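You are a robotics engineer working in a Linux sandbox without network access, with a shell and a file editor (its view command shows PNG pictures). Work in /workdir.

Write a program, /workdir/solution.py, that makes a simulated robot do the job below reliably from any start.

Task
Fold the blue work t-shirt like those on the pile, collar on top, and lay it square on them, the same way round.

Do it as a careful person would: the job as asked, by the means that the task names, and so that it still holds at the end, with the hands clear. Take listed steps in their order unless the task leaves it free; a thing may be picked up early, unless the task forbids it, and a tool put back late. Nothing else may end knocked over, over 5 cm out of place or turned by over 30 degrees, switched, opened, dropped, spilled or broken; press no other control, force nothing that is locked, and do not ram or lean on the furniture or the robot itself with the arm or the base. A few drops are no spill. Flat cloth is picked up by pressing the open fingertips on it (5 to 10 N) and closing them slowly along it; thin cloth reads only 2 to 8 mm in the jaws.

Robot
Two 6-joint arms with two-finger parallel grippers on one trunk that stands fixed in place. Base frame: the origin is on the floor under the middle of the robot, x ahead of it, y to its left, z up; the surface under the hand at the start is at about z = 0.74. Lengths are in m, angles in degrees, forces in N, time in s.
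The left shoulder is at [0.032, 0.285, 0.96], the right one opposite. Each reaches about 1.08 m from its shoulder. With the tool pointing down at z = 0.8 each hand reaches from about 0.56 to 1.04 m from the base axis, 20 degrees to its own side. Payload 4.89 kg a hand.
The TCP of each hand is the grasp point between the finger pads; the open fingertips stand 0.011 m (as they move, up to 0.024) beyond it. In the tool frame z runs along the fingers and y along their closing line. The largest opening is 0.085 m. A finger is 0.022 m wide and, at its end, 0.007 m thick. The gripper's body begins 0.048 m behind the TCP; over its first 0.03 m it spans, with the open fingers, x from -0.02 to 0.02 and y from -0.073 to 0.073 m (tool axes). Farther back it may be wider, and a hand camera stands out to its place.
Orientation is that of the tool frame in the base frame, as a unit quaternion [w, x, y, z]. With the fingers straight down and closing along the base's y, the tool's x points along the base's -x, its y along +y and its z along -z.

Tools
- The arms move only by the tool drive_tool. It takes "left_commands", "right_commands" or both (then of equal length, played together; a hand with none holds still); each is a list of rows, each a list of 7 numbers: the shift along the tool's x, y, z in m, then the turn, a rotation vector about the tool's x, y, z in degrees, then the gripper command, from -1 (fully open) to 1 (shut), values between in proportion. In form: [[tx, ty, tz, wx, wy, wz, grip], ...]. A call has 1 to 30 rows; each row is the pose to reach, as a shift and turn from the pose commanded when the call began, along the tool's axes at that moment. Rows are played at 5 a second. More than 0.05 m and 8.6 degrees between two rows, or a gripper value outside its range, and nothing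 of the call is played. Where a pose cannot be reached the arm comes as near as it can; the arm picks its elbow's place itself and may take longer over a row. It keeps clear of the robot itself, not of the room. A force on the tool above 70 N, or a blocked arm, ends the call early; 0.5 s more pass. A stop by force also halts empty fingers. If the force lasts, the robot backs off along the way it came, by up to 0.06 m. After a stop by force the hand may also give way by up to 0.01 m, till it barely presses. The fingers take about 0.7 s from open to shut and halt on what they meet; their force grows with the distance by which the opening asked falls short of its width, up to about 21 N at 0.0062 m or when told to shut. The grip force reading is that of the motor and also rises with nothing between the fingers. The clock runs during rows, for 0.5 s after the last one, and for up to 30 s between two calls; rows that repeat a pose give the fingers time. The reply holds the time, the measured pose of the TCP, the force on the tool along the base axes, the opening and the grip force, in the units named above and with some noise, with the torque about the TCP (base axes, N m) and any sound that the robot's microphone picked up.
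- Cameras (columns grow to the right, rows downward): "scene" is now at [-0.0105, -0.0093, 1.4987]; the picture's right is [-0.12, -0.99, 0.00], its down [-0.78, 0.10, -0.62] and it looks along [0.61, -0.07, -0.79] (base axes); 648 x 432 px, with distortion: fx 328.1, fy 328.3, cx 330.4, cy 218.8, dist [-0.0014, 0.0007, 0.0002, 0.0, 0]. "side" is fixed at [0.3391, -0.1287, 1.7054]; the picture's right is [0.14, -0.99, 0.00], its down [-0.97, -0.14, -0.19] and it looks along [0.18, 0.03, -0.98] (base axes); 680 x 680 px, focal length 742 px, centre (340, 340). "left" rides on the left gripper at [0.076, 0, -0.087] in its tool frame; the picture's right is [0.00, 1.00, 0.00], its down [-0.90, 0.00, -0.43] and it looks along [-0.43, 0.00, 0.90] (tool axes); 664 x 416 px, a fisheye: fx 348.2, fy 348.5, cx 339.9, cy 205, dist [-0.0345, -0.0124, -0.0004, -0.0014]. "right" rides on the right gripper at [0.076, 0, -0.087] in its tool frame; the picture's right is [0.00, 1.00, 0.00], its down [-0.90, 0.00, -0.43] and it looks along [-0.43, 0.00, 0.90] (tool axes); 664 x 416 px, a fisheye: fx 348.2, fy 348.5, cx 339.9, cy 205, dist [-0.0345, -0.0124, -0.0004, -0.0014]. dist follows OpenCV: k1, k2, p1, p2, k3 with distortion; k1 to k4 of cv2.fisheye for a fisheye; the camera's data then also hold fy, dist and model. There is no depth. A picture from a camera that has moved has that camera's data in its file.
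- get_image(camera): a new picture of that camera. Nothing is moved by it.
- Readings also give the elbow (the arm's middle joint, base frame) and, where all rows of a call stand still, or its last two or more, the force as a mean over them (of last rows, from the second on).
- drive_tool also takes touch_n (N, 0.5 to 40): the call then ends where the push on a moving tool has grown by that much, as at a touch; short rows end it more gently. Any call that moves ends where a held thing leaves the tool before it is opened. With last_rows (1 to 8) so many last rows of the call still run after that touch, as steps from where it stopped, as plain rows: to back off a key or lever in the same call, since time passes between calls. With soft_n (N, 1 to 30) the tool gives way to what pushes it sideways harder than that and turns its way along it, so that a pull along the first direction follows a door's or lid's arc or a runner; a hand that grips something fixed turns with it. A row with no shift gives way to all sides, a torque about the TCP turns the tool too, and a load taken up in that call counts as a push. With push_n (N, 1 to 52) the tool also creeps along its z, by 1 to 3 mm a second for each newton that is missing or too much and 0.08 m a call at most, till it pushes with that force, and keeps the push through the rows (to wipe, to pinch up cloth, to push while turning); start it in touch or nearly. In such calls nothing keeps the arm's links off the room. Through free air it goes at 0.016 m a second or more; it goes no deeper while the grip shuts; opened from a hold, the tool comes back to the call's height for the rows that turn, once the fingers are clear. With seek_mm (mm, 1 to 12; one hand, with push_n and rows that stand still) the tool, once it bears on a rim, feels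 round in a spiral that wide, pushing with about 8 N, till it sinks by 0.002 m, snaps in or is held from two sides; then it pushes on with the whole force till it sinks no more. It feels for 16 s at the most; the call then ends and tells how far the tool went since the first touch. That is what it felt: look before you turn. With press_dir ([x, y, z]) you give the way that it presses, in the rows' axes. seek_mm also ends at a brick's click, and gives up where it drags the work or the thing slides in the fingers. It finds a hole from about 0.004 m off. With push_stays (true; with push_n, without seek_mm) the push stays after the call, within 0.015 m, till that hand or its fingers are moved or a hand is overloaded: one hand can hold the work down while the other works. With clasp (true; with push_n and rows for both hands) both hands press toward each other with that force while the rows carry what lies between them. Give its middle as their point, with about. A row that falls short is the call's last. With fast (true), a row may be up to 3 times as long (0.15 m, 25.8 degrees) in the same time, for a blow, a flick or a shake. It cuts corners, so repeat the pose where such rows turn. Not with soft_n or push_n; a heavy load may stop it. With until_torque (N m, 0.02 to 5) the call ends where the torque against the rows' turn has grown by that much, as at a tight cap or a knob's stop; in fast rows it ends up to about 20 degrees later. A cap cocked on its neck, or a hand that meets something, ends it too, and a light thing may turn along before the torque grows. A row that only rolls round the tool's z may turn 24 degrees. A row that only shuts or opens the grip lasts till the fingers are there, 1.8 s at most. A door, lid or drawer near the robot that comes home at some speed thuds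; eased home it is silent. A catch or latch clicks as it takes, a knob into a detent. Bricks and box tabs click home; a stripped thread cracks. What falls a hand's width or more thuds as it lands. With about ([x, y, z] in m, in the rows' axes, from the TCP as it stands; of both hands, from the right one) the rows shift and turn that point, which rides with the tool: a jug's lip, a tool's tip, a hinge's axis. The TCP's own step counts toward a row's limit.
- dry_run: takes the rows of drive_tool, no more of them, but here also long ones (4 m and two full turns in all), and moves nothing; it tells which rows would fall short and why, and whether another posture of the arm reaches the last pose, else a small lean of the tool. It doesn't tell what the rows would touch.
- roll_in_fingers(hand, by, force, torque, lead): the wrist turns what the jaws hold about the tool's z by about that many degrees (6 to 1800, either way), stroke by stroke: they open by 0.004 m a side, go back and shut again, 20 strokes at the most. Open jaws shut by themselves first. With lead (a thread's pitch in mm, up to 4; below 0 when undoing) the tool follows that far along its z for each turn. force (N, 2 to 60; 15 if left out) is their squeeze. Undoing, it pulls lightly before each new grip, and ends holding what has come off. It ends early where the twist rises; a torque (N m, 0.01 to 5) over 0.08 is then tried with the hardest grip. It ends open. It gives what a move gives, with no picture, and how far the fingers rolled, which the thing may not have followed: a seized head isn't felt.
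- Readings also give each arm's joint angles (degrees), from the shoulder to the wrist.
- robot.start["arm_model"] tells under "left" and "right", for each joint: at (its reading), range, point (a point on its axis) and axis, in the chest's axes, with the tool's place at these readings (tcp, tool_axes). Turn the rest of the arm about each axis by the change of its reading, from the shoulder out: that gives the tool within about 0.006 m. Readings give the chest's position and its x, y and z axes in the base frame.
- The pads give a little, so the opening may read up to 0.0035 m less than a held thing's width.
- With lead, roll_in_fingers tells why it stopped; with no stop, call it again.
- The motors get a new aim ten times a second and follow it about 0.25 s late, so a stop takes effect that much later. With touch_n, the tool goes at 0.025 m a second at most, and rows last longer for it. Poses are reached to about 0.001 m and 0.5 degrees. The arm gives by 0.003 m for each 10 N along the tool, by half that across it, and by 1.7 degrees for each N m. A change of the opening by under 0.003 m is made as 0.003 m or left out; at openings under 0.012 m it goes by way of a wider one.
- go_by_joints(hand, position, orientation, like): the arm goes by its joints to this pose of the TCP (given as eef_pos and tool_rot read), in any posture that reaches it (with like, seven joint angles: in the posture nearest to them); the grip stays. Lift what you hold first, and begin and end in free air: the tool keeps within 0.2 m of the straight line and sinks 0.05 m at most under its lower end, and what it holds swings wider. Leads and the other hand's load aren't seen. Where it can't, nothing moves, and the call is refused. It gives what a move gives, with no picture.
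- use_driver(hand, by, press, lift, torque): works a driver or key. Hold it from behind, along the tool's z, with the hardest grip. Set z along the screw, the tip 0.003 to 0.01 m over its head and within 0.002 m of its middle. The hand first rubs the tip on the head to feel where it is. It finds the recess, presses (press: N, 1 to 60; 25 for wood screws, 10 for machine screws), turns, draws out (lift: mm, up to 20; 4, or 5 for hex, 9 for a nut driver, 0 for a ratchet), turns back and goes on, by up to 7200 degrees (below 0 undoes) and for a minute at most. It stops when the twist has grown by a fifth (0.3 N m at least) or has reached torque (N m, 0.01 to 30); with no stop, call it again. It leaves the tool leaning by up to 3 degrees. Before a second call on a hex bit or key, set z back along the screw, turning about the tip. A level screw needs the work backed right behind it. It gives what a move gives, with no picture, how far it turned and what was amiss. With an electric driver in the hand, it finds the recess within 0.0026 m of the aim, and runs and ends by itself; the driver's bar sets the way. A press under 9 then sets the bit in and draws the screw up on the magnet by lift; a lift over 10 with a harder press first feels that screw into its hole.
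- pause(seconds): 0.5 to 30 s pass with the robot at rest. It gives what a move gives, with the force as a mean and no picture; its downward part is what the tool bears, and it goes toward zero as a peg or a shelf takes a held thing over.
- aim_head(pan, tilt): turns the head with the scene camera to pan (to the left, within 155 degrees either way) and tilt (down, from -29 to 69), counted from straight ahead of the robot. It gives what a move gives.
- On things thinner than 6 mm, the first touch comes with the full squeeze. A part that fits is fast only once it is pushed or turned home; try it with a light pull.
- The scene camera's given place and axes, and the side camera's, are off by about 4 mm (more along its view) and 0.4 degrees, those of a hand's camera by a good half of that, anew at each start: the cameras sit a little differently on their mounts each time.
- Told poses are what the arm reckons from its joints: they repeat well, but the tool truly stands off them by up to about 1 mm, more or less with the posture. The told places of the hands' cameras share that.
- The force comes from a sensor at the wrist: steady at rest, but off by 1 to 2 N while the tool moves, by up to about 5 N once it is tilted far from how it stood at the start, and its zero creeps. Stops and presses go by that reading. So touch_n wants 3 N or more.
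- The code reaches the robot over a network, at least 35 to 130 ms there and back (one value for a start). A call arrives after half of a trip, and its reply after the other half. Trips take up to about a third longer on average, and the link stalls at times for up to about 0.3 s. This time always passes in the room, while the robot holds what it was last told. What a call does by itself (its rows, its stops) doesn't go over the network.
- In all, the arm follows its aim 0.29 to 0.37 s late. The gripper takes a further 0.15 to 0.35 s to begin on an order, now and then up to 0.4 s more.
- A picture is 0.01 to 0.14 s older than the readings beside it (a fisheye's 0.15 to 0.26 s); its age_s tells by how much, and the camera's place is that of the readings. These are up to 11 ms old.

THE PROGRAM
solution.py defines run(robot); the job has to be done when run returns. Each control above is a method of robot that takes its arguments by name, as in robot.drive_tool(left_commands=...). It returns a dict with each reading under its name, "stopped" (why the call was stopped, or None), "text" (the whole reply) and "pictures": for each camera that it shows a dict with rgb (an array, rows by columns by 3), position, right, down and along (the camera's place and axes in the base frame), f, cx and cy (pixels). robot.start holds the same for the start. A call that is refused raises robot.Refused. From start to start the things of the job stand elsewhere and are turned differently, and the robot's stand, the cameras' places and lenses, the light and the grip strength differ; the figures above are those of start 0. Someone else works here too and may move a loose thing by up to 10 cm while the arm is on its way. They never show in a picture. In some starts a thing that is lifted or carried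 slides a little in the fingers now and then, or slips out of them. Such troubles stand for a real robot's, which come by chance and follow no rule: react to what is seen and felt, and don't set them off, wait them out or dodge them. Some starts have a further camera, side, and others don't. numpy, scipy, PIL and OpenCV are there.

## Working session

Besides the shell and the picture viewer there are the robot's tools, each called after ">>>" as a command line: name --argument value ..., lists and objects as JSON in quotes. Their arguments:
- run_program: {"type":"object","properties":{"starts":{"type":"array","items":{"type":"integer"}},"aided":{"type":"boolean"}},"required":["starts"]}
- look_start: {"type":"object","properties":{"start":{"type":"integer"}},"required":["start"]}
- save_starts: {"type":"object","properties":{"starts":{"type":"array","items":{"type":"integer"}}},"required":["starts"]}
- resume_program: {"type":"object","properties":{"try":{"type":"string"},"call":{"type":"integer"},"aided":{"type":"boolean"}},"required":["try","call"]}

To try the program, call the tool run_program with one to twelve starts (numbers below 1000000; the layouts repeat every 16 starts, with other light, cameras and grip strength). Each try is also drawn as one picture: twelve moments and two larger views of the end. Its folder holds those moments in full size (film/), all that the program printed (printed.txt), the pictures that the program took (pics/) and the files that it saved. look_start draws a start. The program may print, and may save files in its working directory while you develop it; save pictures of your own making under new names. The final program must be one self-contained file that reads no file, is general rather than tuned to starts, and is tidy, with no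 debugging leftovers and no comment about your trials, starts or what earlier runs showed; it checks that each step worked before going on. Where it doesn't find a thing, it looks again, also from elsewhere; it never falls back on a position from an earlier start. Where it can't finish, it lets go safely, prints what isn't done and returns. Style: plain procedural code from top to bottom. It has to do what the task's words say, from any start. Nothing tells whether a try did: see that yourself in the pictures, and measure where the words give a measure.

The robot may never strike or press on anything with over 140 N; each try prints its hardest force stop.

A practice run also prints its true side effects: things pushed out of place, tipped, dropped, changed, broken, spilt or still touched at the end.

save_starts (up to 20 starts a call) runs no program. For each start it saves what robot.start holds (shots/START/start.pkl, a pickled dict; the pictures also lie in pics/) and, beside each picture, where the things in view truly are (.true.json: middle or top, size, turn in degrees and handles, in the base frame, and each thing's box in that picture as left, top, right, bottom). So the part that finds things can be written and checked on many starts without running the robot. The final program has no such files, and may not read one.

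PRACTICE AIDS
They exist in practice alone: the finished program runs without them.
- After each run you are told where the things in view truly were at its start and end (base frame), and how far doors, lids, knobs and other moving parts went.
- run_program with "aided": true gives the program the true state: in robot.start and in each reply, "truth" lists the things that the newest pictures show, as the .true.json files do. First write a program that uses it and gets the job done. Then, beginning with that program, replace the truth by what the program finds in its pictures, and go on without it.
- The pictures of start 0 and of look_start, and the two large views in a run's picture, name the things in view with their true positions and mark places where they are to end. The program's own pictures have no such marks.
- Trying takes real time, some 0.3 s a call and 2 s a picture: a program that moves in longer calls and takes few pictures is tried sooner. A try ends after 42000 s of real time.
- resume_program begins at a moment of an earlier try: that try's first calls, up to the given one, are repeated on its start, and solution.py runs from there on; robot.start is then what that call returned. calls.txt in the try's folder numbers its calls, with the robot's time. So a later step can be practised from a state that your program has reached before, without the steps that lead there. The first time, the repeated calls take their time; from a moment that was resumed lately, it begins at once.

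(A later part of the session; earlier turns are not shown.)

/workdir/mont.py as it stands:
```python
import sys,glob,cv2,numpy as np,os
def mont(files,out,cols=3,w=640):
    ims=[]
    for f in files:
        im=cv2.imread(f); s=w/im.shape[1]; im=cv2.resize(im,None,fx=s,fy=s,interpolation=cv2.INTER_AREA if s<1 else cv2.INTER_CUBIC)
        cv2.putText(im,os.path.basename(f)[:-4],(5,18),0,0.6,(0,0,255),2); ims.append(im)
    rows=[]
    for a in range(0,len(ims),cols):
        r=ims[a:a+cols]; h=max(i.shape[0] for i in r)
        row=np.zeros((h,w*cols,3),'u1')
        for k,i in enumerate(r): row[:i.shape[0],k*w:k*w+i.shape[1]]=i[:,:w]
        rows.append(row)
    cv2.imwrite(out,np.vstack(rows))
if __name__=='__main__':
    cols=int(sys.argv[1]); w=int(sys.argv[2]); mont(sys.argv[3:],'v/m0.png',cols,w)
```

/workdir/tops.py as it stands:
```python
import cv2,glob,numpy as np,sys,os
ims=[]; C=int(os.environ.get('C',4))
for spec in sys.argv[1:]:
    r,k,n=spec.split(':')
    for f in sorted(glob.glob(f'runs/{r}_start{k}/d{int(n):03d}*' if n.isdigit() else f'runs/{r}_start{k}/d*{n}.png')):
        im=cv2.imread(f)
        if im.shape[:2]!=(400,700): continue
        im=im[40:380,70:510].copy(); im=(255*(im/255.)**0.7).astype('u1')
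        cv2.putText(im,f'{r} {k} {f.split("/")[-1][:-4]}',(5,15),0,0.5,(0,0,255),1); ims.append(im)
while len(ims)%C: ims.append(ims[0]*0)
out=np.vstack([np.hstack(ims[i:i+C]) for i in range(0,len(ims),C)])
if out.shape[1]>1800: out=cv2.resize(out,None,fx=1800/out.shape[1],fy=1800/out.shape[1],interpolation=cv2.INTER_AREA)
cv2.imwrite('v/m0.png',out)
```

View /workdir/v/m0.png

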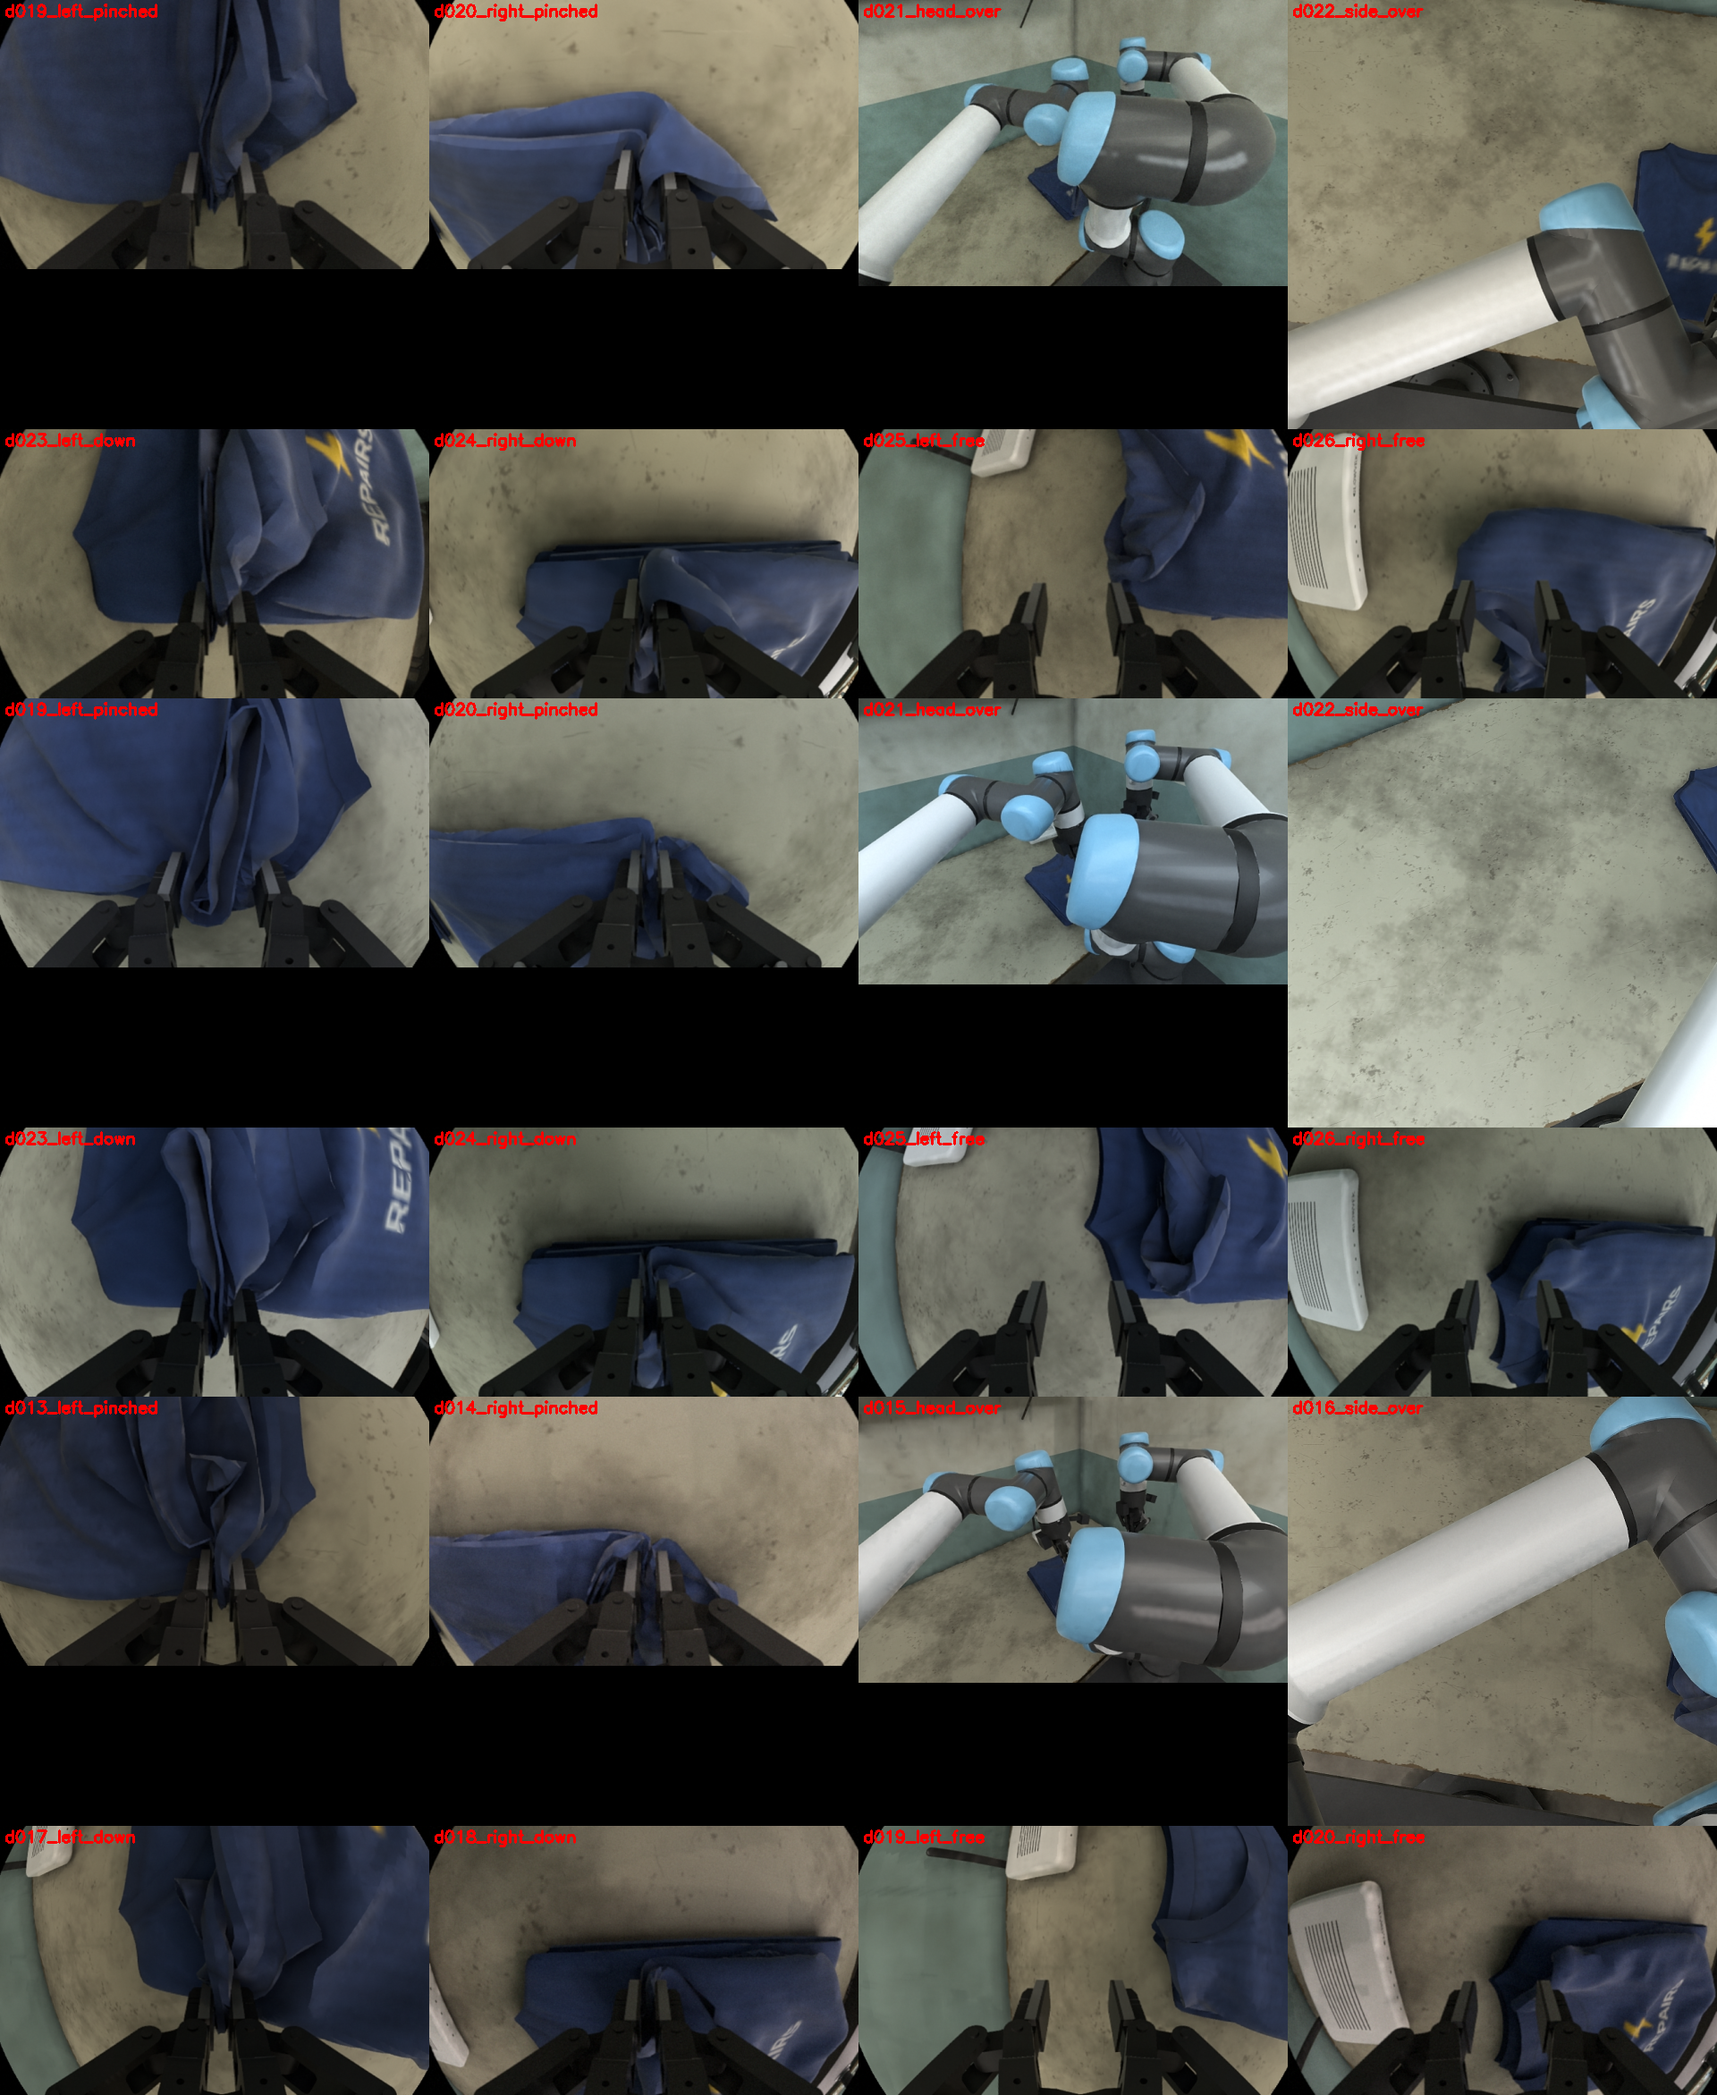

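```bash
cd /workdir; for s in 0 2 5; do echo == $s; sed -n '/^pile goal/,$p' runs/021_start$s/log.txt | grep -v "^   pic" | cut -c1-230; done
```

```text
== 0
pile goal [0.544, -0.516, 0.651]
t=365.0 n=3 real=1 | l [ 0.625 -0.175  1.12 ] F[0.4, 0.9, 0.2] w=0.0852 | r [ 0.374 -0.518  1.14 ] F[0.3, 0.6, 0.1] w=0.0852
   truth right [[0.683, 0.012, 0.753], [0.556, 0.023, 0.757], [0.646, -0.048, 0.76], [0.573, -0.026, 0.746]] [0.611, 0.097, 0.742] 0.31 0.784
t=368.4 n=11 real=2 | l [0.749 0.093 0.873] F[-0.1, 0.4, 0.6] w=0.0852 | r [0.511 0.096 0.87 ] F[0.2, 0.5, 0.3] w=0.0852
   truth left [[0.683, 0.012, 0.753], [0.556, 0.023, 0.757], [0.646, -0.048, 0.76], [0.573, -0.026, 0.746]] [0.611, 0.097, 0.742] 0.31 0.784
   truth right [[0.683, 0.012, 0.753], [0.556, 0.023, 0.757], [0.646, -0.048, 0.76], [0.573, -0.026, 0.746]] [0.611, 0.097, 0.742] 0.31 0.784
target left [0.747, 0.093] [-0.017, -1.0] 0 -> [0.747, 0.088] [-0.017, -1.0]
target right [0.515, 0.097] [-0.017, -1.0] 0 -> [0.515, 0.101] [-0.017, -1.0]
t=372.7 n=6 real=46 | l [0.748 0.028 0.758] F[-0.8, -0.2, 6.7] w=0.0849 | r [0.515 0.043 0.756] F[-0.3, -1.9, 6.7] w=0.0852
t=375.1 n=5 real=44 | l [ 0.749 -0.012  0.772] F[-0.1, -0.1, 12.5] w=0.0159 | r [0.513 0.001 0.772] F[-0.1, -3.0, 14.2] w=0.0168
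last grip [0.629, -0.005] 0.232 0.259 deep 0.099
   truth left [[0.689, -0.007, 0.766], [0.553, 0.008, 0.762], [0.647, -0.055, 0.76], [0.573, -0.031, 0.745]] [0.624, 0.069, 0.742] 0.28 0.783
   truth right [[0.689, -0.007, 0.766], [0.553, 0.006, 0.764], [0.647, -0.055, 0.76], [0.573, -0.031, 0.745]] [0.624, 0.067, 0.742] 0.28 0.783
t=382.5 n=30 real=157 | l [ 0.347 -0.378  1.088] F[0.7, 0.8, -0.6] w=0.0093 | r [ 0.337 -0.622  1.083] F[-0.4, 1.0, -0.2] w=0.0063
t=384.2 n=4 real=29 | l [ 0.323 -0.395  1.093] F[1.1, 0.7, -0.8] w=0.0093 | r [ 0.33  -0.638  1.094] F[-0.1, 1.2, -0.5] w=0.0063
   truth scene [[0.328, -0.457, 1.084], [0.334, -0.594, 1.082], [0.341, -0.5, 0.993], [0.323, -0.564, 1.005]] [0.267, -0.525, 1.034] 0.08 1.103
t=391.2 n=20 real=84 | l [ 0.61  -0.382  0.82 ] F[-1.4, 0.6, 1.5] w=0.0096 | r [ 0.614 -0.635  0.821] F[-1.2, 1.3, 0.6] w=0.0063
   truth left [[0.619, -0.445, 0.828], [0.62, -0.592, 0.81], [0.545, -0.496, 0.788], [0.559, -0.557, 0.789]] [0.546, -0.525, 0.818] 0.23 0.86
   truth right [[0.619, -0.445, 0.828], [0.62, -0.592, 0.81], [0.545, -0.496, 0.788], [0.559, -0.557, 0.789]] [0.546, -0.525, 0.818] 0.23 0.861
sweep 0.1 left [-0.15 -0.5  -0.85] [ 0.43 -0.49 -0.75] right [-0.18  0.   -0.98] [-0.18  0.   -0.98]
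t=395.4 n=15 real=58 | l [ 0.715 -0.381  0.873] F[1.2, 1.2, -1.7] w=0.0348 | r [ 0.732 -0.634  0.873] F[-0.5, 0.6, -0.5] w=0.0357
   truth left [[0.644, -0.457, 0.785], [0.637, -0.592, 0.789], [0.61, -0.506, 0.784], [0.639, -0.564, 0.793]] [0.692, -0.537, 0.808] 0.29 0.831
   truth right [[0.644, -0.457, 0.785], [0.637, -0.592, 0.789], [0.61, -0.506, 0.784], [0.639, -0.564, 0.793]] [0.715, -0.53, 0.798] 0.3 0.821
t=399.4 n=14 real=18 | l [0.419 0.62  1.047] F[0.0, 1.4, 0.8] w=0.0447 | r [ 0.732 -0.634  0.873] F[-0.3, 0.5, -0.2] w=0.0357
t=402.1 n=9 real=1 | l [0.42  0.62  1.047] F[0.3, 0.9, 0.5] w=0.0447 | r [ 0.373 -0.519  1.139] F[0.4, 0.2, 0.0] w=0.0852
   truth right [[0.644, -0.457, 0.785], [0.637, -0.592, 0.789], [0.61, -0.506, 0.784], [0.639, -0.564, 0.793]] [0.718, -0.531, 0.797] 0.3 0.821
stack [-0.152, -0.188] [0.16, 0.196] print 958 1021 [0.008, 0.008] [-0.002, -0.076]
TROUBLE the shirt does not lie square on the pile
t=404.4 n=3 real=1 | l [0.42 0.62 1.05] F[0.8, 0.9, -0.1] w=0.0447 | r [ 0.42 -0.4   1.05] F[0.1, -0.1, 0.2] w=0.0453
   truth scene [[0.644, -0.457, 0.785], [0.637, -0.592, 0.789], [0.61, -0.506, 0.784], [0.639, -0.564, 0.793]] [0.718, -0.531, 0.797] 0.3 0.821
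== 2
pile goal [0.535, -0.463, 2.413]
t=348.2 n=3 real=1 | l [ 0.615 -0.158  1.119] F[-0.4, -1.1, -0.3] w=0.0852 | r [ 0.365 -0.47   1.139] F[0.4, 0.2, -0.5] w=0.0852
   truth right [[0.679, 0.047, 0.763], [0.542, -0.001, 0.754], [0.688, -0.033, 0.758], [0.572, -0.006, 0.745]] [0.627, 0.114, 0.742] 0.29 0.782
t=351.4 n=11 real=3 | l [0.753 0.108 0.872] F[-0.2, -1.3, 0.6] w=0.0852 | r [0.518 0.119 0.872] F[0.0, -0.1, -0.4] w=0.0852
   truth left [[0.679, 0.047, 0.763], [0.542, -0.001, 0.754], [0.688, -0.033, 0.758], [0.572, -0.006, 0.745]] [0.627, 0.114, 0.742] 0.29 0.782
   truth right [[0.679, 0.047, 0.763], [0.542, -0.001, 0.754], [0.688, -0.033, 0.758], [0.572, -0.006, 0.745]] [0.627, 0.114, 0.742] 0.29 0.782
target left [0.752, 0.108] [-0.046, -0.999] 0 -> [0.752, 0.103] [-0.046, -0.999]
target right [0.52, 0.118] [-0.046, -0.999] 0 -> [0.52, 0.117] [-0.046, -0.999]
t=354.1 n=6 real=28 | l [0.752 0.034 0.758] F[-1.8, -2.3, 7.7] w=0.084 | r [0.518 0.05  0.756] F[-0.7, -0.8, 7.3] w=0.084
t=356.5 n=5 real=43 | l [ 0.751 -0.006  0.77 ] F[-1.8, -1.3, 11.8] w=0.0381 | r [0.516 0.009 0.769] F[0.3, -1.3, 12.6] w=0.0077
last grip [0.631, 0.002] 0.231 0.254 deep 0.109
   truth left [[0.677, 0.0, 0.785], [0.54, -0.012, 0.751], [0.686, -0.044, 0.758], [0.572, -0.017, 0.744]] [0.621, 0.066, 0.75] 0.26 0.785
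   truth right [[0.677, -0.004, 0.788], [0.54, -0.012, 0.751], [0.686, -0.043, 0.757], [0.572, -0.017, 0.744]] [0.621, 0.064, 0.75] 0.25 0.789
t=363.8 n=30 real=210 | l [ 0.337 -0.334  1.083] F[-0.2, -1.7, 0.0] w=0.0088 | r [ 0.327 -0.575  1.083] F[0.2, 0.7, -1.2] w=0.0071
t=365.3 n=4 real=88 | l [ 0.312 -0.349  1.088] F[-0.2, -1.9, -0.4] w=0.0088 | r [ 0.322 -0.592  1.088] F[0.0, 0.9, -1.5] w=0.0071
   truth scene [[0.333, -0.423, 1.101], [0.328, -0.565, 1.045], [0.308, -0.415, 1.005], [0.318, -0.527, 1.029]] [0.269, -0.486, 1.037] 0.08 1.105
t=372.0 n=20 real=298 | l [ 0.585 -0.337  0.824] F[-4.3, -1.6, 5.8] w=0.0095 | r [ 0.602 -0.579  0.821] F[-1.1, 1.2, 1.3] w=0.0071
   truth left [[0.608, -0.409, 0.843], [0.588, -0.551, 0.786], [0.541, -0.408, 0.789], [0.57, -0.516, 0.794]] [0.539, -0.476, 0.81] 0.22 0.845
   truth right [[0.608, -0.41, 0.843], [0.588, -0.551, 0.786], [0.541, -0.408, 0.789], [0.57, -0.516, 0.794]] [0.539, -0.476, 0.81] 0.22 0.846
sweep 0.1 left [-0.01 -0.18 -0.98] [ 0.16 -0.34 -0.93] right [-0.18 -0.   -0.98] [-0.18 -0.   -0.98]
t=375.9 n=15 real=56 | l [ 0.699 -0.329  0.87 ] F[-0.2, -1.4, -1.0] w=0.0355 | r [ 0.72  -0.574  0.873] F[0.4, 0.2, -0.7] w=0.0352
   truth left [[0.648, -0.416, 0.782], [0.597, -0.55, 0.791], [0.546, -0.408, 0.789], [0.578, -0.516, 0.798]] [0.637, -0.473, 0.801] 0.26 0.836
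   truth right [[0.648, -0.416, 0.782], [0.597, -0.55, 0.791], [0.546, -0.408, 0.789], [0.578, -0.516, 0.798]] [0.637, -0.473, 0.801] 0.26 0.836
t=380.5 n=14 real=2 | l [0.42  0.621 1.046] F[-0.3, -0.3, -0.3] w=0.0456 | r [ 0.72  -0.574  0.873] F[0.5, 0.0, -0.9] w=0.0352
t=383.0 n=9 real=1 | l [0.42  0.621 1.046] F[0.4, -0.5, 0.1] w=0.0456 | r [ 0.365 -0.471  1.14 ] F[0.8, 0.3, -1.4] w=0.0852
   truth right [[0.648, -0.416, 0.782], [0.597, -0.55, 0.791], [0.546, -0.408, 0.789], [0.578, -0.516, 0.798]] [0.637, -0.473, 0.801] 0.26 0.836
stack [-0.138, -0.19] [0.148, 0.162] print 941 986 [0.004, -0.062] [0.0, -0.078]
t=385.2 n=3 real=1 | l [0.419 0.62  1.049] F[0.3, -0.7, -0.4] w=0.0456 | r [ 0.419 -0.399  1.05 ] F[0.4, -0.4, -0.5] w=0.0452
   truth scene [[0.648, -0.416, 0.782], [0.597, -0.55, 0.791], [0.546, -0.408, 0.789], [0.578, -0.516, 0.798]] [0.637, -0.473, 0.801] 0.26 0.836
== 5
pile goal [0.54, -0.486, -7.333]
t=188.3 n=3 real=1 | l [ 0.63  -0.166  1.119] F[0.1, 0.8, 0.6] w=0.0849 | r [ 0.372 -0.465  1.14 ] F[-0.1, -0.3, 0.1] w=0.0851
   truth right [[0.706, 0.032, 0.774], [0.572, 0.014, 0.776], [0.706, -0.021, 0.753], [0.585, 0.003, 0.745]] [0.629, 0.117, 0.742] 0.29 0.781
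t=191.5 n=11 real=2 | l [0.758 0.108 0.871] F[-0.4, 0.6, 0.6] w=0.0849 | r [0.523 0.114 0.874] F[0.6, 0.0, 0.7] w=0.0851
   truth left [[0.706, 0.032, 0.774], [0.572, 0.014, 0.776], [0.706, -0.021, 0.753], [0.585, 0.003, 0.745]] [0.629, 0.117, 0.742] 0.29 0.781
   truth right [[0.706, 0.032, 0.774], [0.572, 0.014, 0.776], [0.706, -0.021, 0.753], [0.585, 0.003, 0.745]] [0.629, 0.117, 0.742] 0.29 0.781
target left [0.756, 0.109] [-0.016, -1.0] 0 -> [0.756, 0.108] [-0.016, -1.0]
target right [0.524, 0.112] [-0.016, -1.0] 0 -> [0.524, 0.109] [-0.016, -1.0]
t=194.7 n=6 real=29 | l [0.758 0.047 0.759] F[-0.1, -0.6, 6.6] w=0.0844 | r [0.524 0.05  0.756] F[-0.7, -1.5, 8.6] w=0.0849
t=197.2 n=5 real=55 | l [0.758 0.008 0.772] F[-0.4, 1.6, 13.9] w=0.0076 | r [0.523 0.009 0.77 ] F[1.3, 1.4, 10.5] w=0.008
last grip [0.639, 0.009] 0.232 0.258 deep 0.101
   truth left [[0.706, 0.012, 0.776], [0.564, -0.008, 0.772], [0.706, -0.028, 0.752], [0.584, -0.009, 0.745]] [0.632, 0.056, 0.745] 0.25 0.784
   truth right [[0.706, 0.012, 0.776], [0.564, -0.008, 0.772], [0.706, -0.029, 0.752], [0.584, -0.009, 0.745]] [0.632, 0.056, 0.745] 0.25 0.784
t=204.3 n=30 real=133 | l [ 0.343 -0.336  1.086] F[-0.4, -0.4, -0.7] w=0.0069 | r [ 0.31  -0.578  1.086] F[0.6, 0.9, -0.5] w=0.0069
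t=205.4 n=2 real=21 | l [ 0.343 -0.335  1.091] F[-0.7, 0.0, -0.7] w=0.0069 | r [ 0.312 -0.577  1.092] F[-0.1, 1.1, -0.6] w=0.0069
   truth scene [[0.372, -0.383, 1.07], [0.354, -0.361, 0.859], [0.367, -0.503, 0.923], [0.319, -0.464, 0.974]] [0.285, -0.456, 1.053] 0.1 1.102
t=212.1 n=20 real=105 | l [ 0.611 -0.369  0.822] F[-3.3, 0.0, 6.1] w=0.0071 | r [ 0.593 -0.61   0.821] F[-0.5, 1.5, 1.7] w=0.0071
   truth left [[0.636, -0.443, 0.802], [0.435, -0.362, 0.811], [0.506, -0.539, 0.78], [0.536, -0.501, 0.797]] [0.563, -0.491, 0.81] 0.21 0.845
   truth right [[0.636, -0.443, 0.803], [0.435, -0.362, 0.811], [0.506, -0.539, 0.78], [0.536, -0.501, 0.797]] [0.563, -0.491, 0.81] 0.21 0.845
sweep 0.1 left [ 0.3  -0.21 -0.93] [ 0.56 -0.4  -0.72] right [-0.18  0.03 -0.98] [-0.18  0.03 -0.98]
t=216.0 n=15 real=48 | l [ 0.722 -0.38   0.874] F[1.3, 1.4, -0.7] w=0.0352 | r [ 0.71  -0.626  0.873] F[-0.6, -0.3, 0.0] w=0.0352
   truth left [[0.64, -0.451, 0.781], [0.436, -0.362, 0.812], [0.507, -0.539, 0.78], [0.538, -0.503, 0.795]] [0.69, -0.499, 0.781] 0.27 0.845
   truth right [[0.64, -0.451, 0.781], [0.436, -0.362, 0.812], [0.507, -0.539, 0.78], [0.538, -0.503, 0.795]] [0.69, -0.499, 0.781] 0.27 0.845
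t=219.9 n=14 real=2 | l [0.424 0.621 1.05 ] F[0.1, 0.7, 0.2] w=0.0453 | r [ 0.71  -0.626  0.873] F[-0.6, 0.0, 0.5] w=0.0352
t=222.4 n=9 real=1 | l [0.424 0.621 1.05 ] F[0.3, -0.1, 0.8] w=0.0453 | r [ 0.37  -0.464  1.138] F[0.1, 0.5, -0.1] w=0.0851
   truth right [[0.64, -0.451, 0.781], [0.436, -0.362, 0.812], [0.507, -0.539, 0.78], [0.538, -0.503, 0.795]] [0.69, -0.499, 0.781] 0.27 0.845
stack [-0.132, -0.198] [0.172, 0.154] print 883 1069 [0.006, -0.07] [-0.002, -0.076]
t=224.4 n=3 real=1 | l [0.42 0.62 1.05] F[0.5, 0.6, 0.5] w=0.0453 | r [ 0.42  -0.4    1.051] F[0.3, -0.8, 0.8] w=0.0453
   truth scene [[0.64, -0.451, 0.781], [0.436, -0.362, 0.812], [0.507, -0.539, 0.78], [0.538, -0.503, 0.795]] [0.69, -0.499, 0.781] 0.27 0.845
```

```bash
cd /workdir; for r in $(ls runs | awk -F_ '!s[$1]++'); do echo -n "$r: "; ls runs/$r | grep -E '\.png' | sed 's/^d[0-9]*_//; s/.png//' | tr '\n' ' ' | cut -c1-420; echo; done; head -5 sim/e[1-6].py sim/ex.py sim/r[234].py | cut -c1-220; ls old
```

```text
002_start0: film 

003_start0: film 

004_start0: film 

005_start0: film 

006_start12: film 

007_start0: film 

008_start0: laid laid laid end film 

009_start0: film 

010_start0: film 

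011_start0: laid laid laid flat half strip trouble film 

012_start12: film 

013_start0: tip blunt nocollar tip tip tip head_trouble side_trouble film 

014_start0: tip hem_lay collar nocollar tip tip hem_lay collar tip head_trouble side_trouble film 

015_start0: film 

016_start1: film 

017_start0: tip tip tip hem collar rough tip head_trouble side_trouble film 

018_start9: flat pulled rolled left_near right_near strip chest head_chest side_chest left_chest right_chest packet head_trouble side_trouble film 

019_start9: flat pulled rolled left_near right_near strip left_chest right_chest packet left_pinched right_pinched head_over side_over left_over right_over head_down side_down left_down right_down onpile head_end side_end film 

020_start9: flat pulled rolled left_near right_near strip left_hem right_hem packet left_pinched right_pinched head_over side_over left_over right_over head_down side_down left_down right_down left_free right_free onpile head_end side_end film 

021_start0: tip hem collar rough tip tip hem collar rough front flat pulled rolled strip left_hem right_hem packet pile left_pinched right_pinched head_over side_over left_down right_down left_free right_free pile head_end side_end film 

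==> sim/e1.py <==
from ex import *
def C(seed):
    r=Ex(seed,False); sleeves_in(r); r.snap('sleeves'); sides(r); r.snap('sides'); hem(r); r.snap('hem')
    x=r.c.X[:,0].min(); r.take([x+0.02,0.115],[x+0.02,-0.115],(90,90)); sp=r.span()+0.005; p=r.pile[:2]
    r.line(np.array([x+0.25,0]),T+0.3,sp); r.line(np.array([x+0.3,0]),T+0.46,sp); r.line(p+[0.186,0],T+0.46,sp); r.wait(1); r.snap('hang','front',0.55); r.snap('hang','side',0.55)

==> sim/e2.py <==
from ex import *
def side(r,s,mode):
    if mode==0:    # sleeve tip and hem corner together
        r.take(P(s*0.325,0.192),P(s*0.205,0.622),(0,0)); r.arc(P(-s*0.035,0.192),P(s*0.083,0.622),0.1,stretch=0)
    else:          # sleeve in first, then shoulder and hem corner

==> sim/e3.py <==
from ex import *
SETS=[(3e-7,60,120),(1e-6,60,120),(3e-6,60,120),(3e-7,150,200),(1e-6,150,200),(1e-6,30,60)]
def one(k):
    b,sh,st=SETS[k]
    r=Ex(k,True,bend=b,shear=sh,stretch=st,mu=0.7,mu_self=0.6); r.c.flat([0.7,0.32,-90],True)

==> sim/e4.py <==
from ex import *
import sys
def far_side(r,mode):
    r.c.flat([0.7,0.32,-90],True); Q=lambda a,d:np.array([0.7+a,0.32-d])
    a=(0.2,0.143,0.143)[mode]; b=(0.207,0.207,0.143)[mode]

==> sim/e5.py <==
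from ex import *
import sys
def ideal(r):
    c=r.c; a,d=c.U[:,0].copy(),c.U[:,1]; z=np.full(len(a),T+0.0013); h=0.14
    for s in (1,-1):

==> sim/e6.py <==
from e5 import *
def hemfold(r,L=0.362,yaw=0):
    r.take(P(0.112,0.626),P(-0.112,0.626),(yaw,yaw),0.036); sp=r.span()+0.004; m=0.626-L
    for d,z in ((0.62,0.025),(L+m/2,m/2*0.9),(L,m*0.93),(L-m/2,m/2*0.9+0.01),(L-m+0.035,0.04),(L-m+0.005,0.016)): r.line(P(0,d),T+z,sp,speed=0.18)
    r.release(); r.wait(0.5)

==> sim/ex.py <==
from bot import *
class Ex(Rig):
    """shirt top at x=0.64 looking toward -x; plan(across,down)"""
    def __init__(s,seed,face,**par):
        s.par={**params(seed),**par}; super().__init__(**s.par); s.seed=seed; s.c.flat([0.64,0,180],face); s.film=[]; s.pile=np.array([0.45,-1.0,0]); s.c.pile(s.pile); s.rng=np.random.default_rng(seed)

==> sim/r2.py <==
from bot import *
def one(seed):
    G,b,S=prepare(seed); t0=time.time()
    def spread():
        fit=np.array([max(b.bench['front']+0.3,0.7),min(b.bench['left']-0.05,0.48),-90.]); b.c.flat(fit); b.c.still=0

==> sim/r3.py <==
from bot import *
import traceback
def one(seed):
    G,b,S=prepare(seed); t0=time.time(); orig=G['first_grip'],G['second_grip']
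    def first():

==> sim/r4.py <==
from bot import *
import traceback
def one(seed):
    G,b,S=prepare(seed); t0=time.time()
    def spread():
core.py
dev014
dev015
dev019
dev020
fold.py
fold_P.py
grip.py
shape.py
solution_014.py
solution_015.py
spread.py
spread_013.py
survey.py
```

```bash
cd /workdir; C=3 python3 tops.py 021:0:flat 021:0:strip 021:0:packet 021:2:flat 021:2:strip 021:2:packet 021:5:flat 021:5:strip 021:5:packet
```

```text
(no output)
```

View /workdir/v/m0.png

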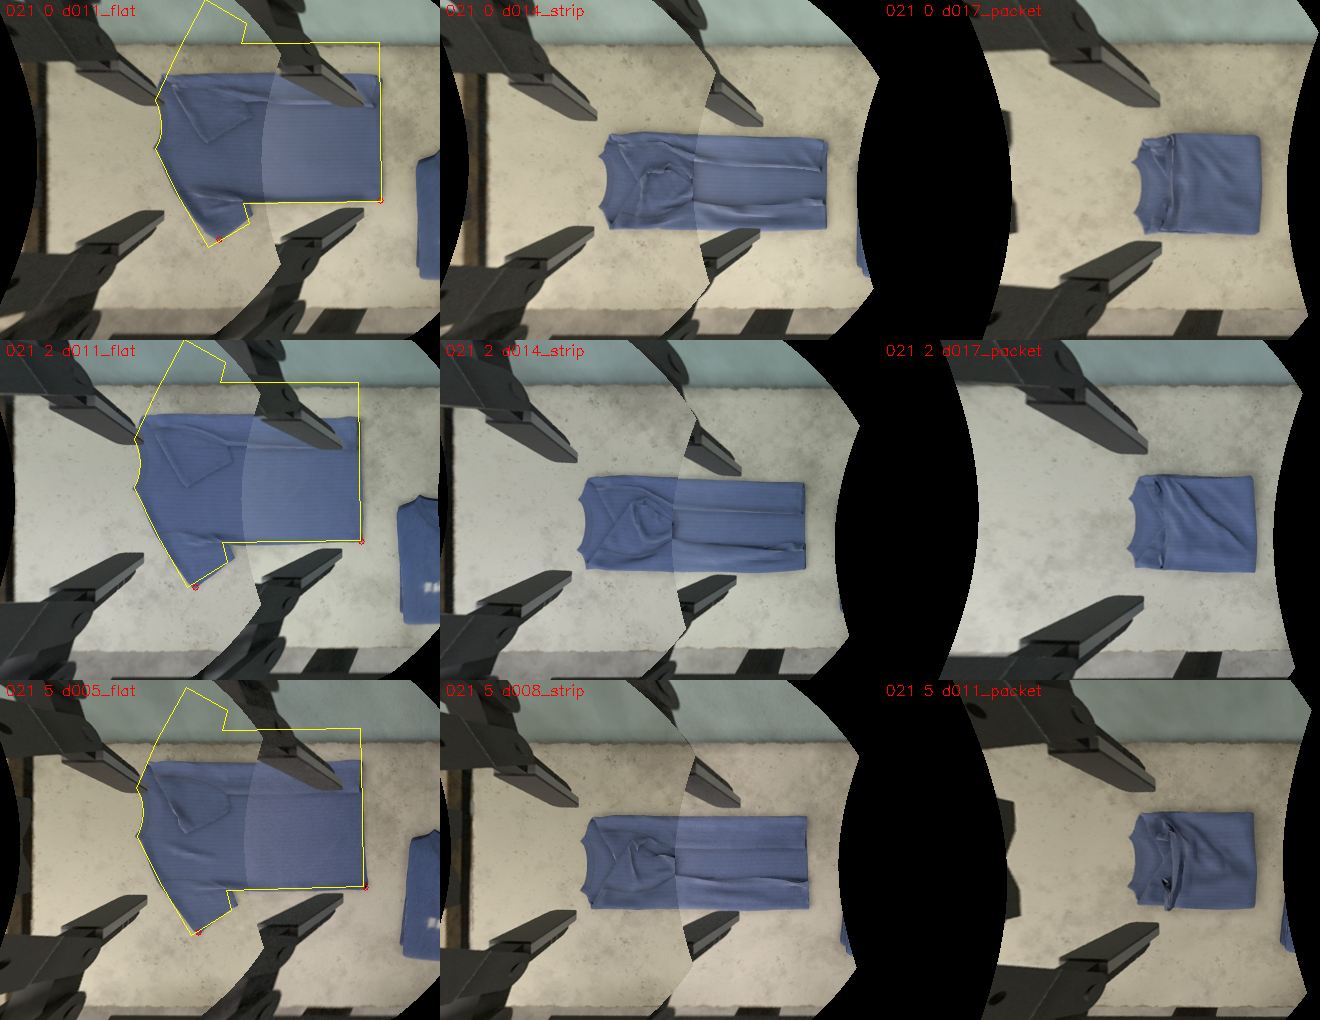

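```bash
cd /workdir; sed -n '/^def fold_chest/,/^def inspect_packet/p' old/dev019/fold.py; cat sim/e5.py; cat sim/rig.py; python3 mont.py 4 480 runs/018_start9/d*chest.png runs/018_start9/d*packet.png runs/019_start9/d*packet.png runs/019_start9/d*onpile.png runs/020_start9/d*onpile.png runs/020_start9/d*side_end.png runs/019_start9/d*side_end.png
```

```text
def fold_chest(fit, shoulders):
    """Take the shoulders, draw the strip along and lay the chest over the hem; returns the packet's fit."""
    toward = heading(fit[2])
    pull, targets = chest_plan(fit, shoulders)
    if not take_hold(targets, 0, S["chest width"], S["chest inset"], {h: toward for h in HANDS}):
        return None
    starts, turns = in_hand()
    start = (starts["left"] + starts["right"]) / 2
    chest = S["length"] - (start - fit[:2]) @ toward

    def held(along, up, tip):
        return {h: at(starts[h] + unit(starts[h] - start) * S["pull"] / 2 + toward * along, TABLE + up) for h in HANDS}, turns, toward, tip

    up = 0.07 if (start - toward * pull)[1] < left_end(S["pile"]) + 0.02 else 0.025
    fold = chest - pull + 0.005
    note("chest", start, chest, "pull", pull, "fold", start + toward * fold)  #dbg
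    arc = [held(fold + along * chest, up * chest + 0.012, S["chest tip"] * (1 + along) / 2) for along, up in ((-0.55, 0.5), (0.0, 0.98), (0.3, 0.86), (0.6, 0.6), (0.82, 0.3))]
    if not carry([held(0.0, up, 0), held(-pull, up, 0)] + arc + [held(fold + chest - 0.025, 0.035, S["chest tip"]), held(fold + chest - 0.015, 0.016, S["chest tip"])], 0.04):
        return None
    watch_hands("chest")  #dbg
    set_free({h: toward for h in HANDS}, 0.03, S["chest sweep"])
    return np.array([*(start + toward * (fold + S["length"] / 2)), fit[2]])


def inspect_packet(guess):
from ex import *
import sys
def ideal(r):
    c=r.c; a,d=c.U[:,0].copy(),c.U[:,1]; z=np.full(len(a),T+0.0013); h=0.14
    for s in (1,-1):
        m=s*a>h; z[m]+=0.003+0.003*(s<0)*np.clip((np.abs(c.U[m,0])-0.17)/0.04,0,1); a[m]=s*2*h-a[m]
    c.X[:,0]=0.64-d; c.X[:,1]=a; c.X[:,2]=z; c.V[:]=0; r.wait(1.5)
def chest(r,yaw=0,L=0.362):
    r.take(P(0.105,0.034),P(-0.105,0.034),(yaw,yaw),0.036); sp=r.span()+0.004
    for d,z in ((0.06,0.025),(0.2,0.14),(L,0.29),(L+0.06,0.27)): r.line(P(0,d),T+z,sp)
    for d,z in ((L+0.2,0.13),(2*L-0.07,0.035),(2*L-0.045,0.015)): r.line(P(0,d),T+z,sp,speed=0.15)
    r.release(); r.wait(0.5)
def box(r):
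    X=r.c.X; return X[:,0].min(),X[:,0].max(),*np.percentile(X[:,1],[1,99])
def alpha(r,up,yaw):
    x0,x1,y0,y1=box(r); xh=r.c.point((0,0.64))[0]; r.pile=np.array([x1-0.181,y0-0.143-0.12,180]); r.c.pile(r.pile)
    r.take([x1-0.018,y0+0.018],[xh+0.016,y0+0.018],(yaw,yaw)); sp=r.span()+0.005; x=(x1+xh)/2
    for y,z in ((y0+0.01,0.03),(y0-0.07,up),(r.pile[1]-0.04,up),(r.pile[1]-0.128,0.065),(r.pile[1]-0.128,0.05)): r.line(np.array([x,y]),T+z,sp,0,0.15)
    r.release()
def gamma(r,yaw):
    x0,x1,y0,y1=box(r); xh=r.c.point((0,0.64))[0]+0.016; r.pile=np.array([x1-0.181,-0.6,180]); r.c.pile(r.pile); L=x1-xh
    r.take([xh,y1-0.016],[xh,y0+0.016],(yaw,yaw)); sp=r.span()+0.008; near=r.pile[0]+0.181
    for x,y,z in ((xh+0.02,0,0.03),(xh+0.2,0,0.23),(xh+0.22,0,0.33),(near,-0.6,0.33)): r.line(np.array([x,y]),T+z,sp)
    r.wait(1); r.snap('hang','side',0.55)
    for x,z in ((near,L+0.005),(near-0.1,L-0.09),(near-L+0.04,0.05),(near-L,0.012)): r.line(np.array([x,-0.6]),0.779+z,sp,speed=0.15)
    r.release()
def E(k):
    seed,mode=k; r=Ex(seed,False); ideal(r); r.snap('strip'); chest(r); r.snap('chest',size=0.55)
    if mode<2: alpha(r,0.13,90*mode)
    else: gamma(r,90*(mode-2))
    r.done(); r.snap('end','side',0.55); return r.film,f'{k} {score(r)}'
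if __name__=='__main__':
    out=batch(E,[(s,m) for m in range(4) for s in range(4)],-1,'/tmp/x.png')
    f=[o[0][1] for o in out[:4]]+[o[0][2] for o in out[8:12]]+[o[0][-2] for o in out]; sheet([i[0] for i in f],8,labels=[i[1] for i in f])
"""Two bare pinching points, without arms."""
import numpy as np
from cloth import *
H=('left','right')
class Rig:
    def __init__(s,**k): s.c=Cloth(**k); s.grips={}; s.pos={}; s.yaw={}; s.t=0
    def sync(s): s.c.set_pins([(k,w) for h in s.grips for k,w,_ in s.grips[h]])
    def goals(s,pos,yaw,squeeze={}):
        out=[]
        for h in s.grips:
            a=np.radians(yaw[h]); R=np.array([[np.cos(a),-np.sin(a),0],[np.sin(a),np.cos(a),0],[0,0,1]])
            out+=[pos[h]+R@(l[0]+(l[1]-l[0])*squeeze.get(h,1)) for _,_,l in s.grips[h]]
        return np.array(out)
    def pinch(s,targets,width=0.04,floor=T):
        for h,(xy,yaw) in targets.items():
            s.grips[h]=grab(s.c,np.array([*xy[:2],floor]),yaw,width); s.pos[h]=np.array([*xy[:2],floor]); s.yaw[h]=yaw
        s.sync()
        for q in np.linspace(0,1,16)[1:]: s.c.advance(10,s.goals(s.pos,s.yaw,{h:q for h in targets}))
        s.t+=0.6
    def release(s,*hands,wait=0.6):
        for h in hands or H: s.grips.pop(h,None)
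        s.sync(); s.wait(wait)
    def wait(s,t):
        f=None
        for _ in range(int(t/0.04)): f=s.c.advance(10,s.goals(s.pos,s.yaw))
        s.t+=t; return f
    def go(s,speed=0.22,yaw={},until=None,**to):
        p0,y0=dict(s.pos),dict(s.yaw); n=max([1]+[int(np.linalg.norm(np.array(to[h])-p0[h])/speed/0.04) for h in to]+[int(abs(yaw[h]-y0[h])/1.7) for h in yaw])
        for q in np.arange(1,n+1)/n:
            for h in to: s.pos[h]=p0[h]+(np.array(to[h])-p0[h])*q
            for h in yaw: s.yaw[h]=y0[h]+(yaw[h]-y0[h])*q
            f=s.c.advance(10,s.goals(s.pos,s.yaw)); s.t+=0.04
            if until and abs(f[:len(next(iter(s.grips.values()))),1].sum())>until: break
        return f
def grab(c,p,yaw,width):
    """the vertices between the two fingertips: (triangle, weights, (offset when open, offset when shut))"""
    a=np.radians(yaw); x,y=np.array([np.cos(a),np.sin(a)]),np.array([-np.sin(a),np.cos(a)]); out=[]
    if not any(-0.008<(w@c.X[c.tris[k]])[2]-p[2]<0.04 for sy in(-0.4,0,0.4) for sx in(-0.006,0.006) for k,w in c.under(p[:2]+x*sx+y*sy*width)): return out
    d=c.X-p; u,v,z=d[:,:2]@x,d[:,:2]@y,d[:,2]; far=np.maximum(np.abs(u)/0.017,np.abs(v)/(width/2+0.006))+9*((z>0.045)|(z<-0.008))
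    for i in np.flatnonzero(far<=max(1,np.sort(far)[1] if np.sort(far)[1]<1.5 else far.min())):
        k,j=np.argwhere(c.tris==i)[0]; zz=max(z[i],0.0012)
        out.append((k,np.eye(3)[j],(np.array([u[i],v[i],z[i]]),np.array([u[i],np.clip(v[i]*0.2,-0.005,0.005)+np.sign(v[i])*(max(abs(v[i])-width/2,0)+min(zz,0.006)*0.7),zz+max(0,width/2-abs(v[i]))*0.85]))))
    return out
```

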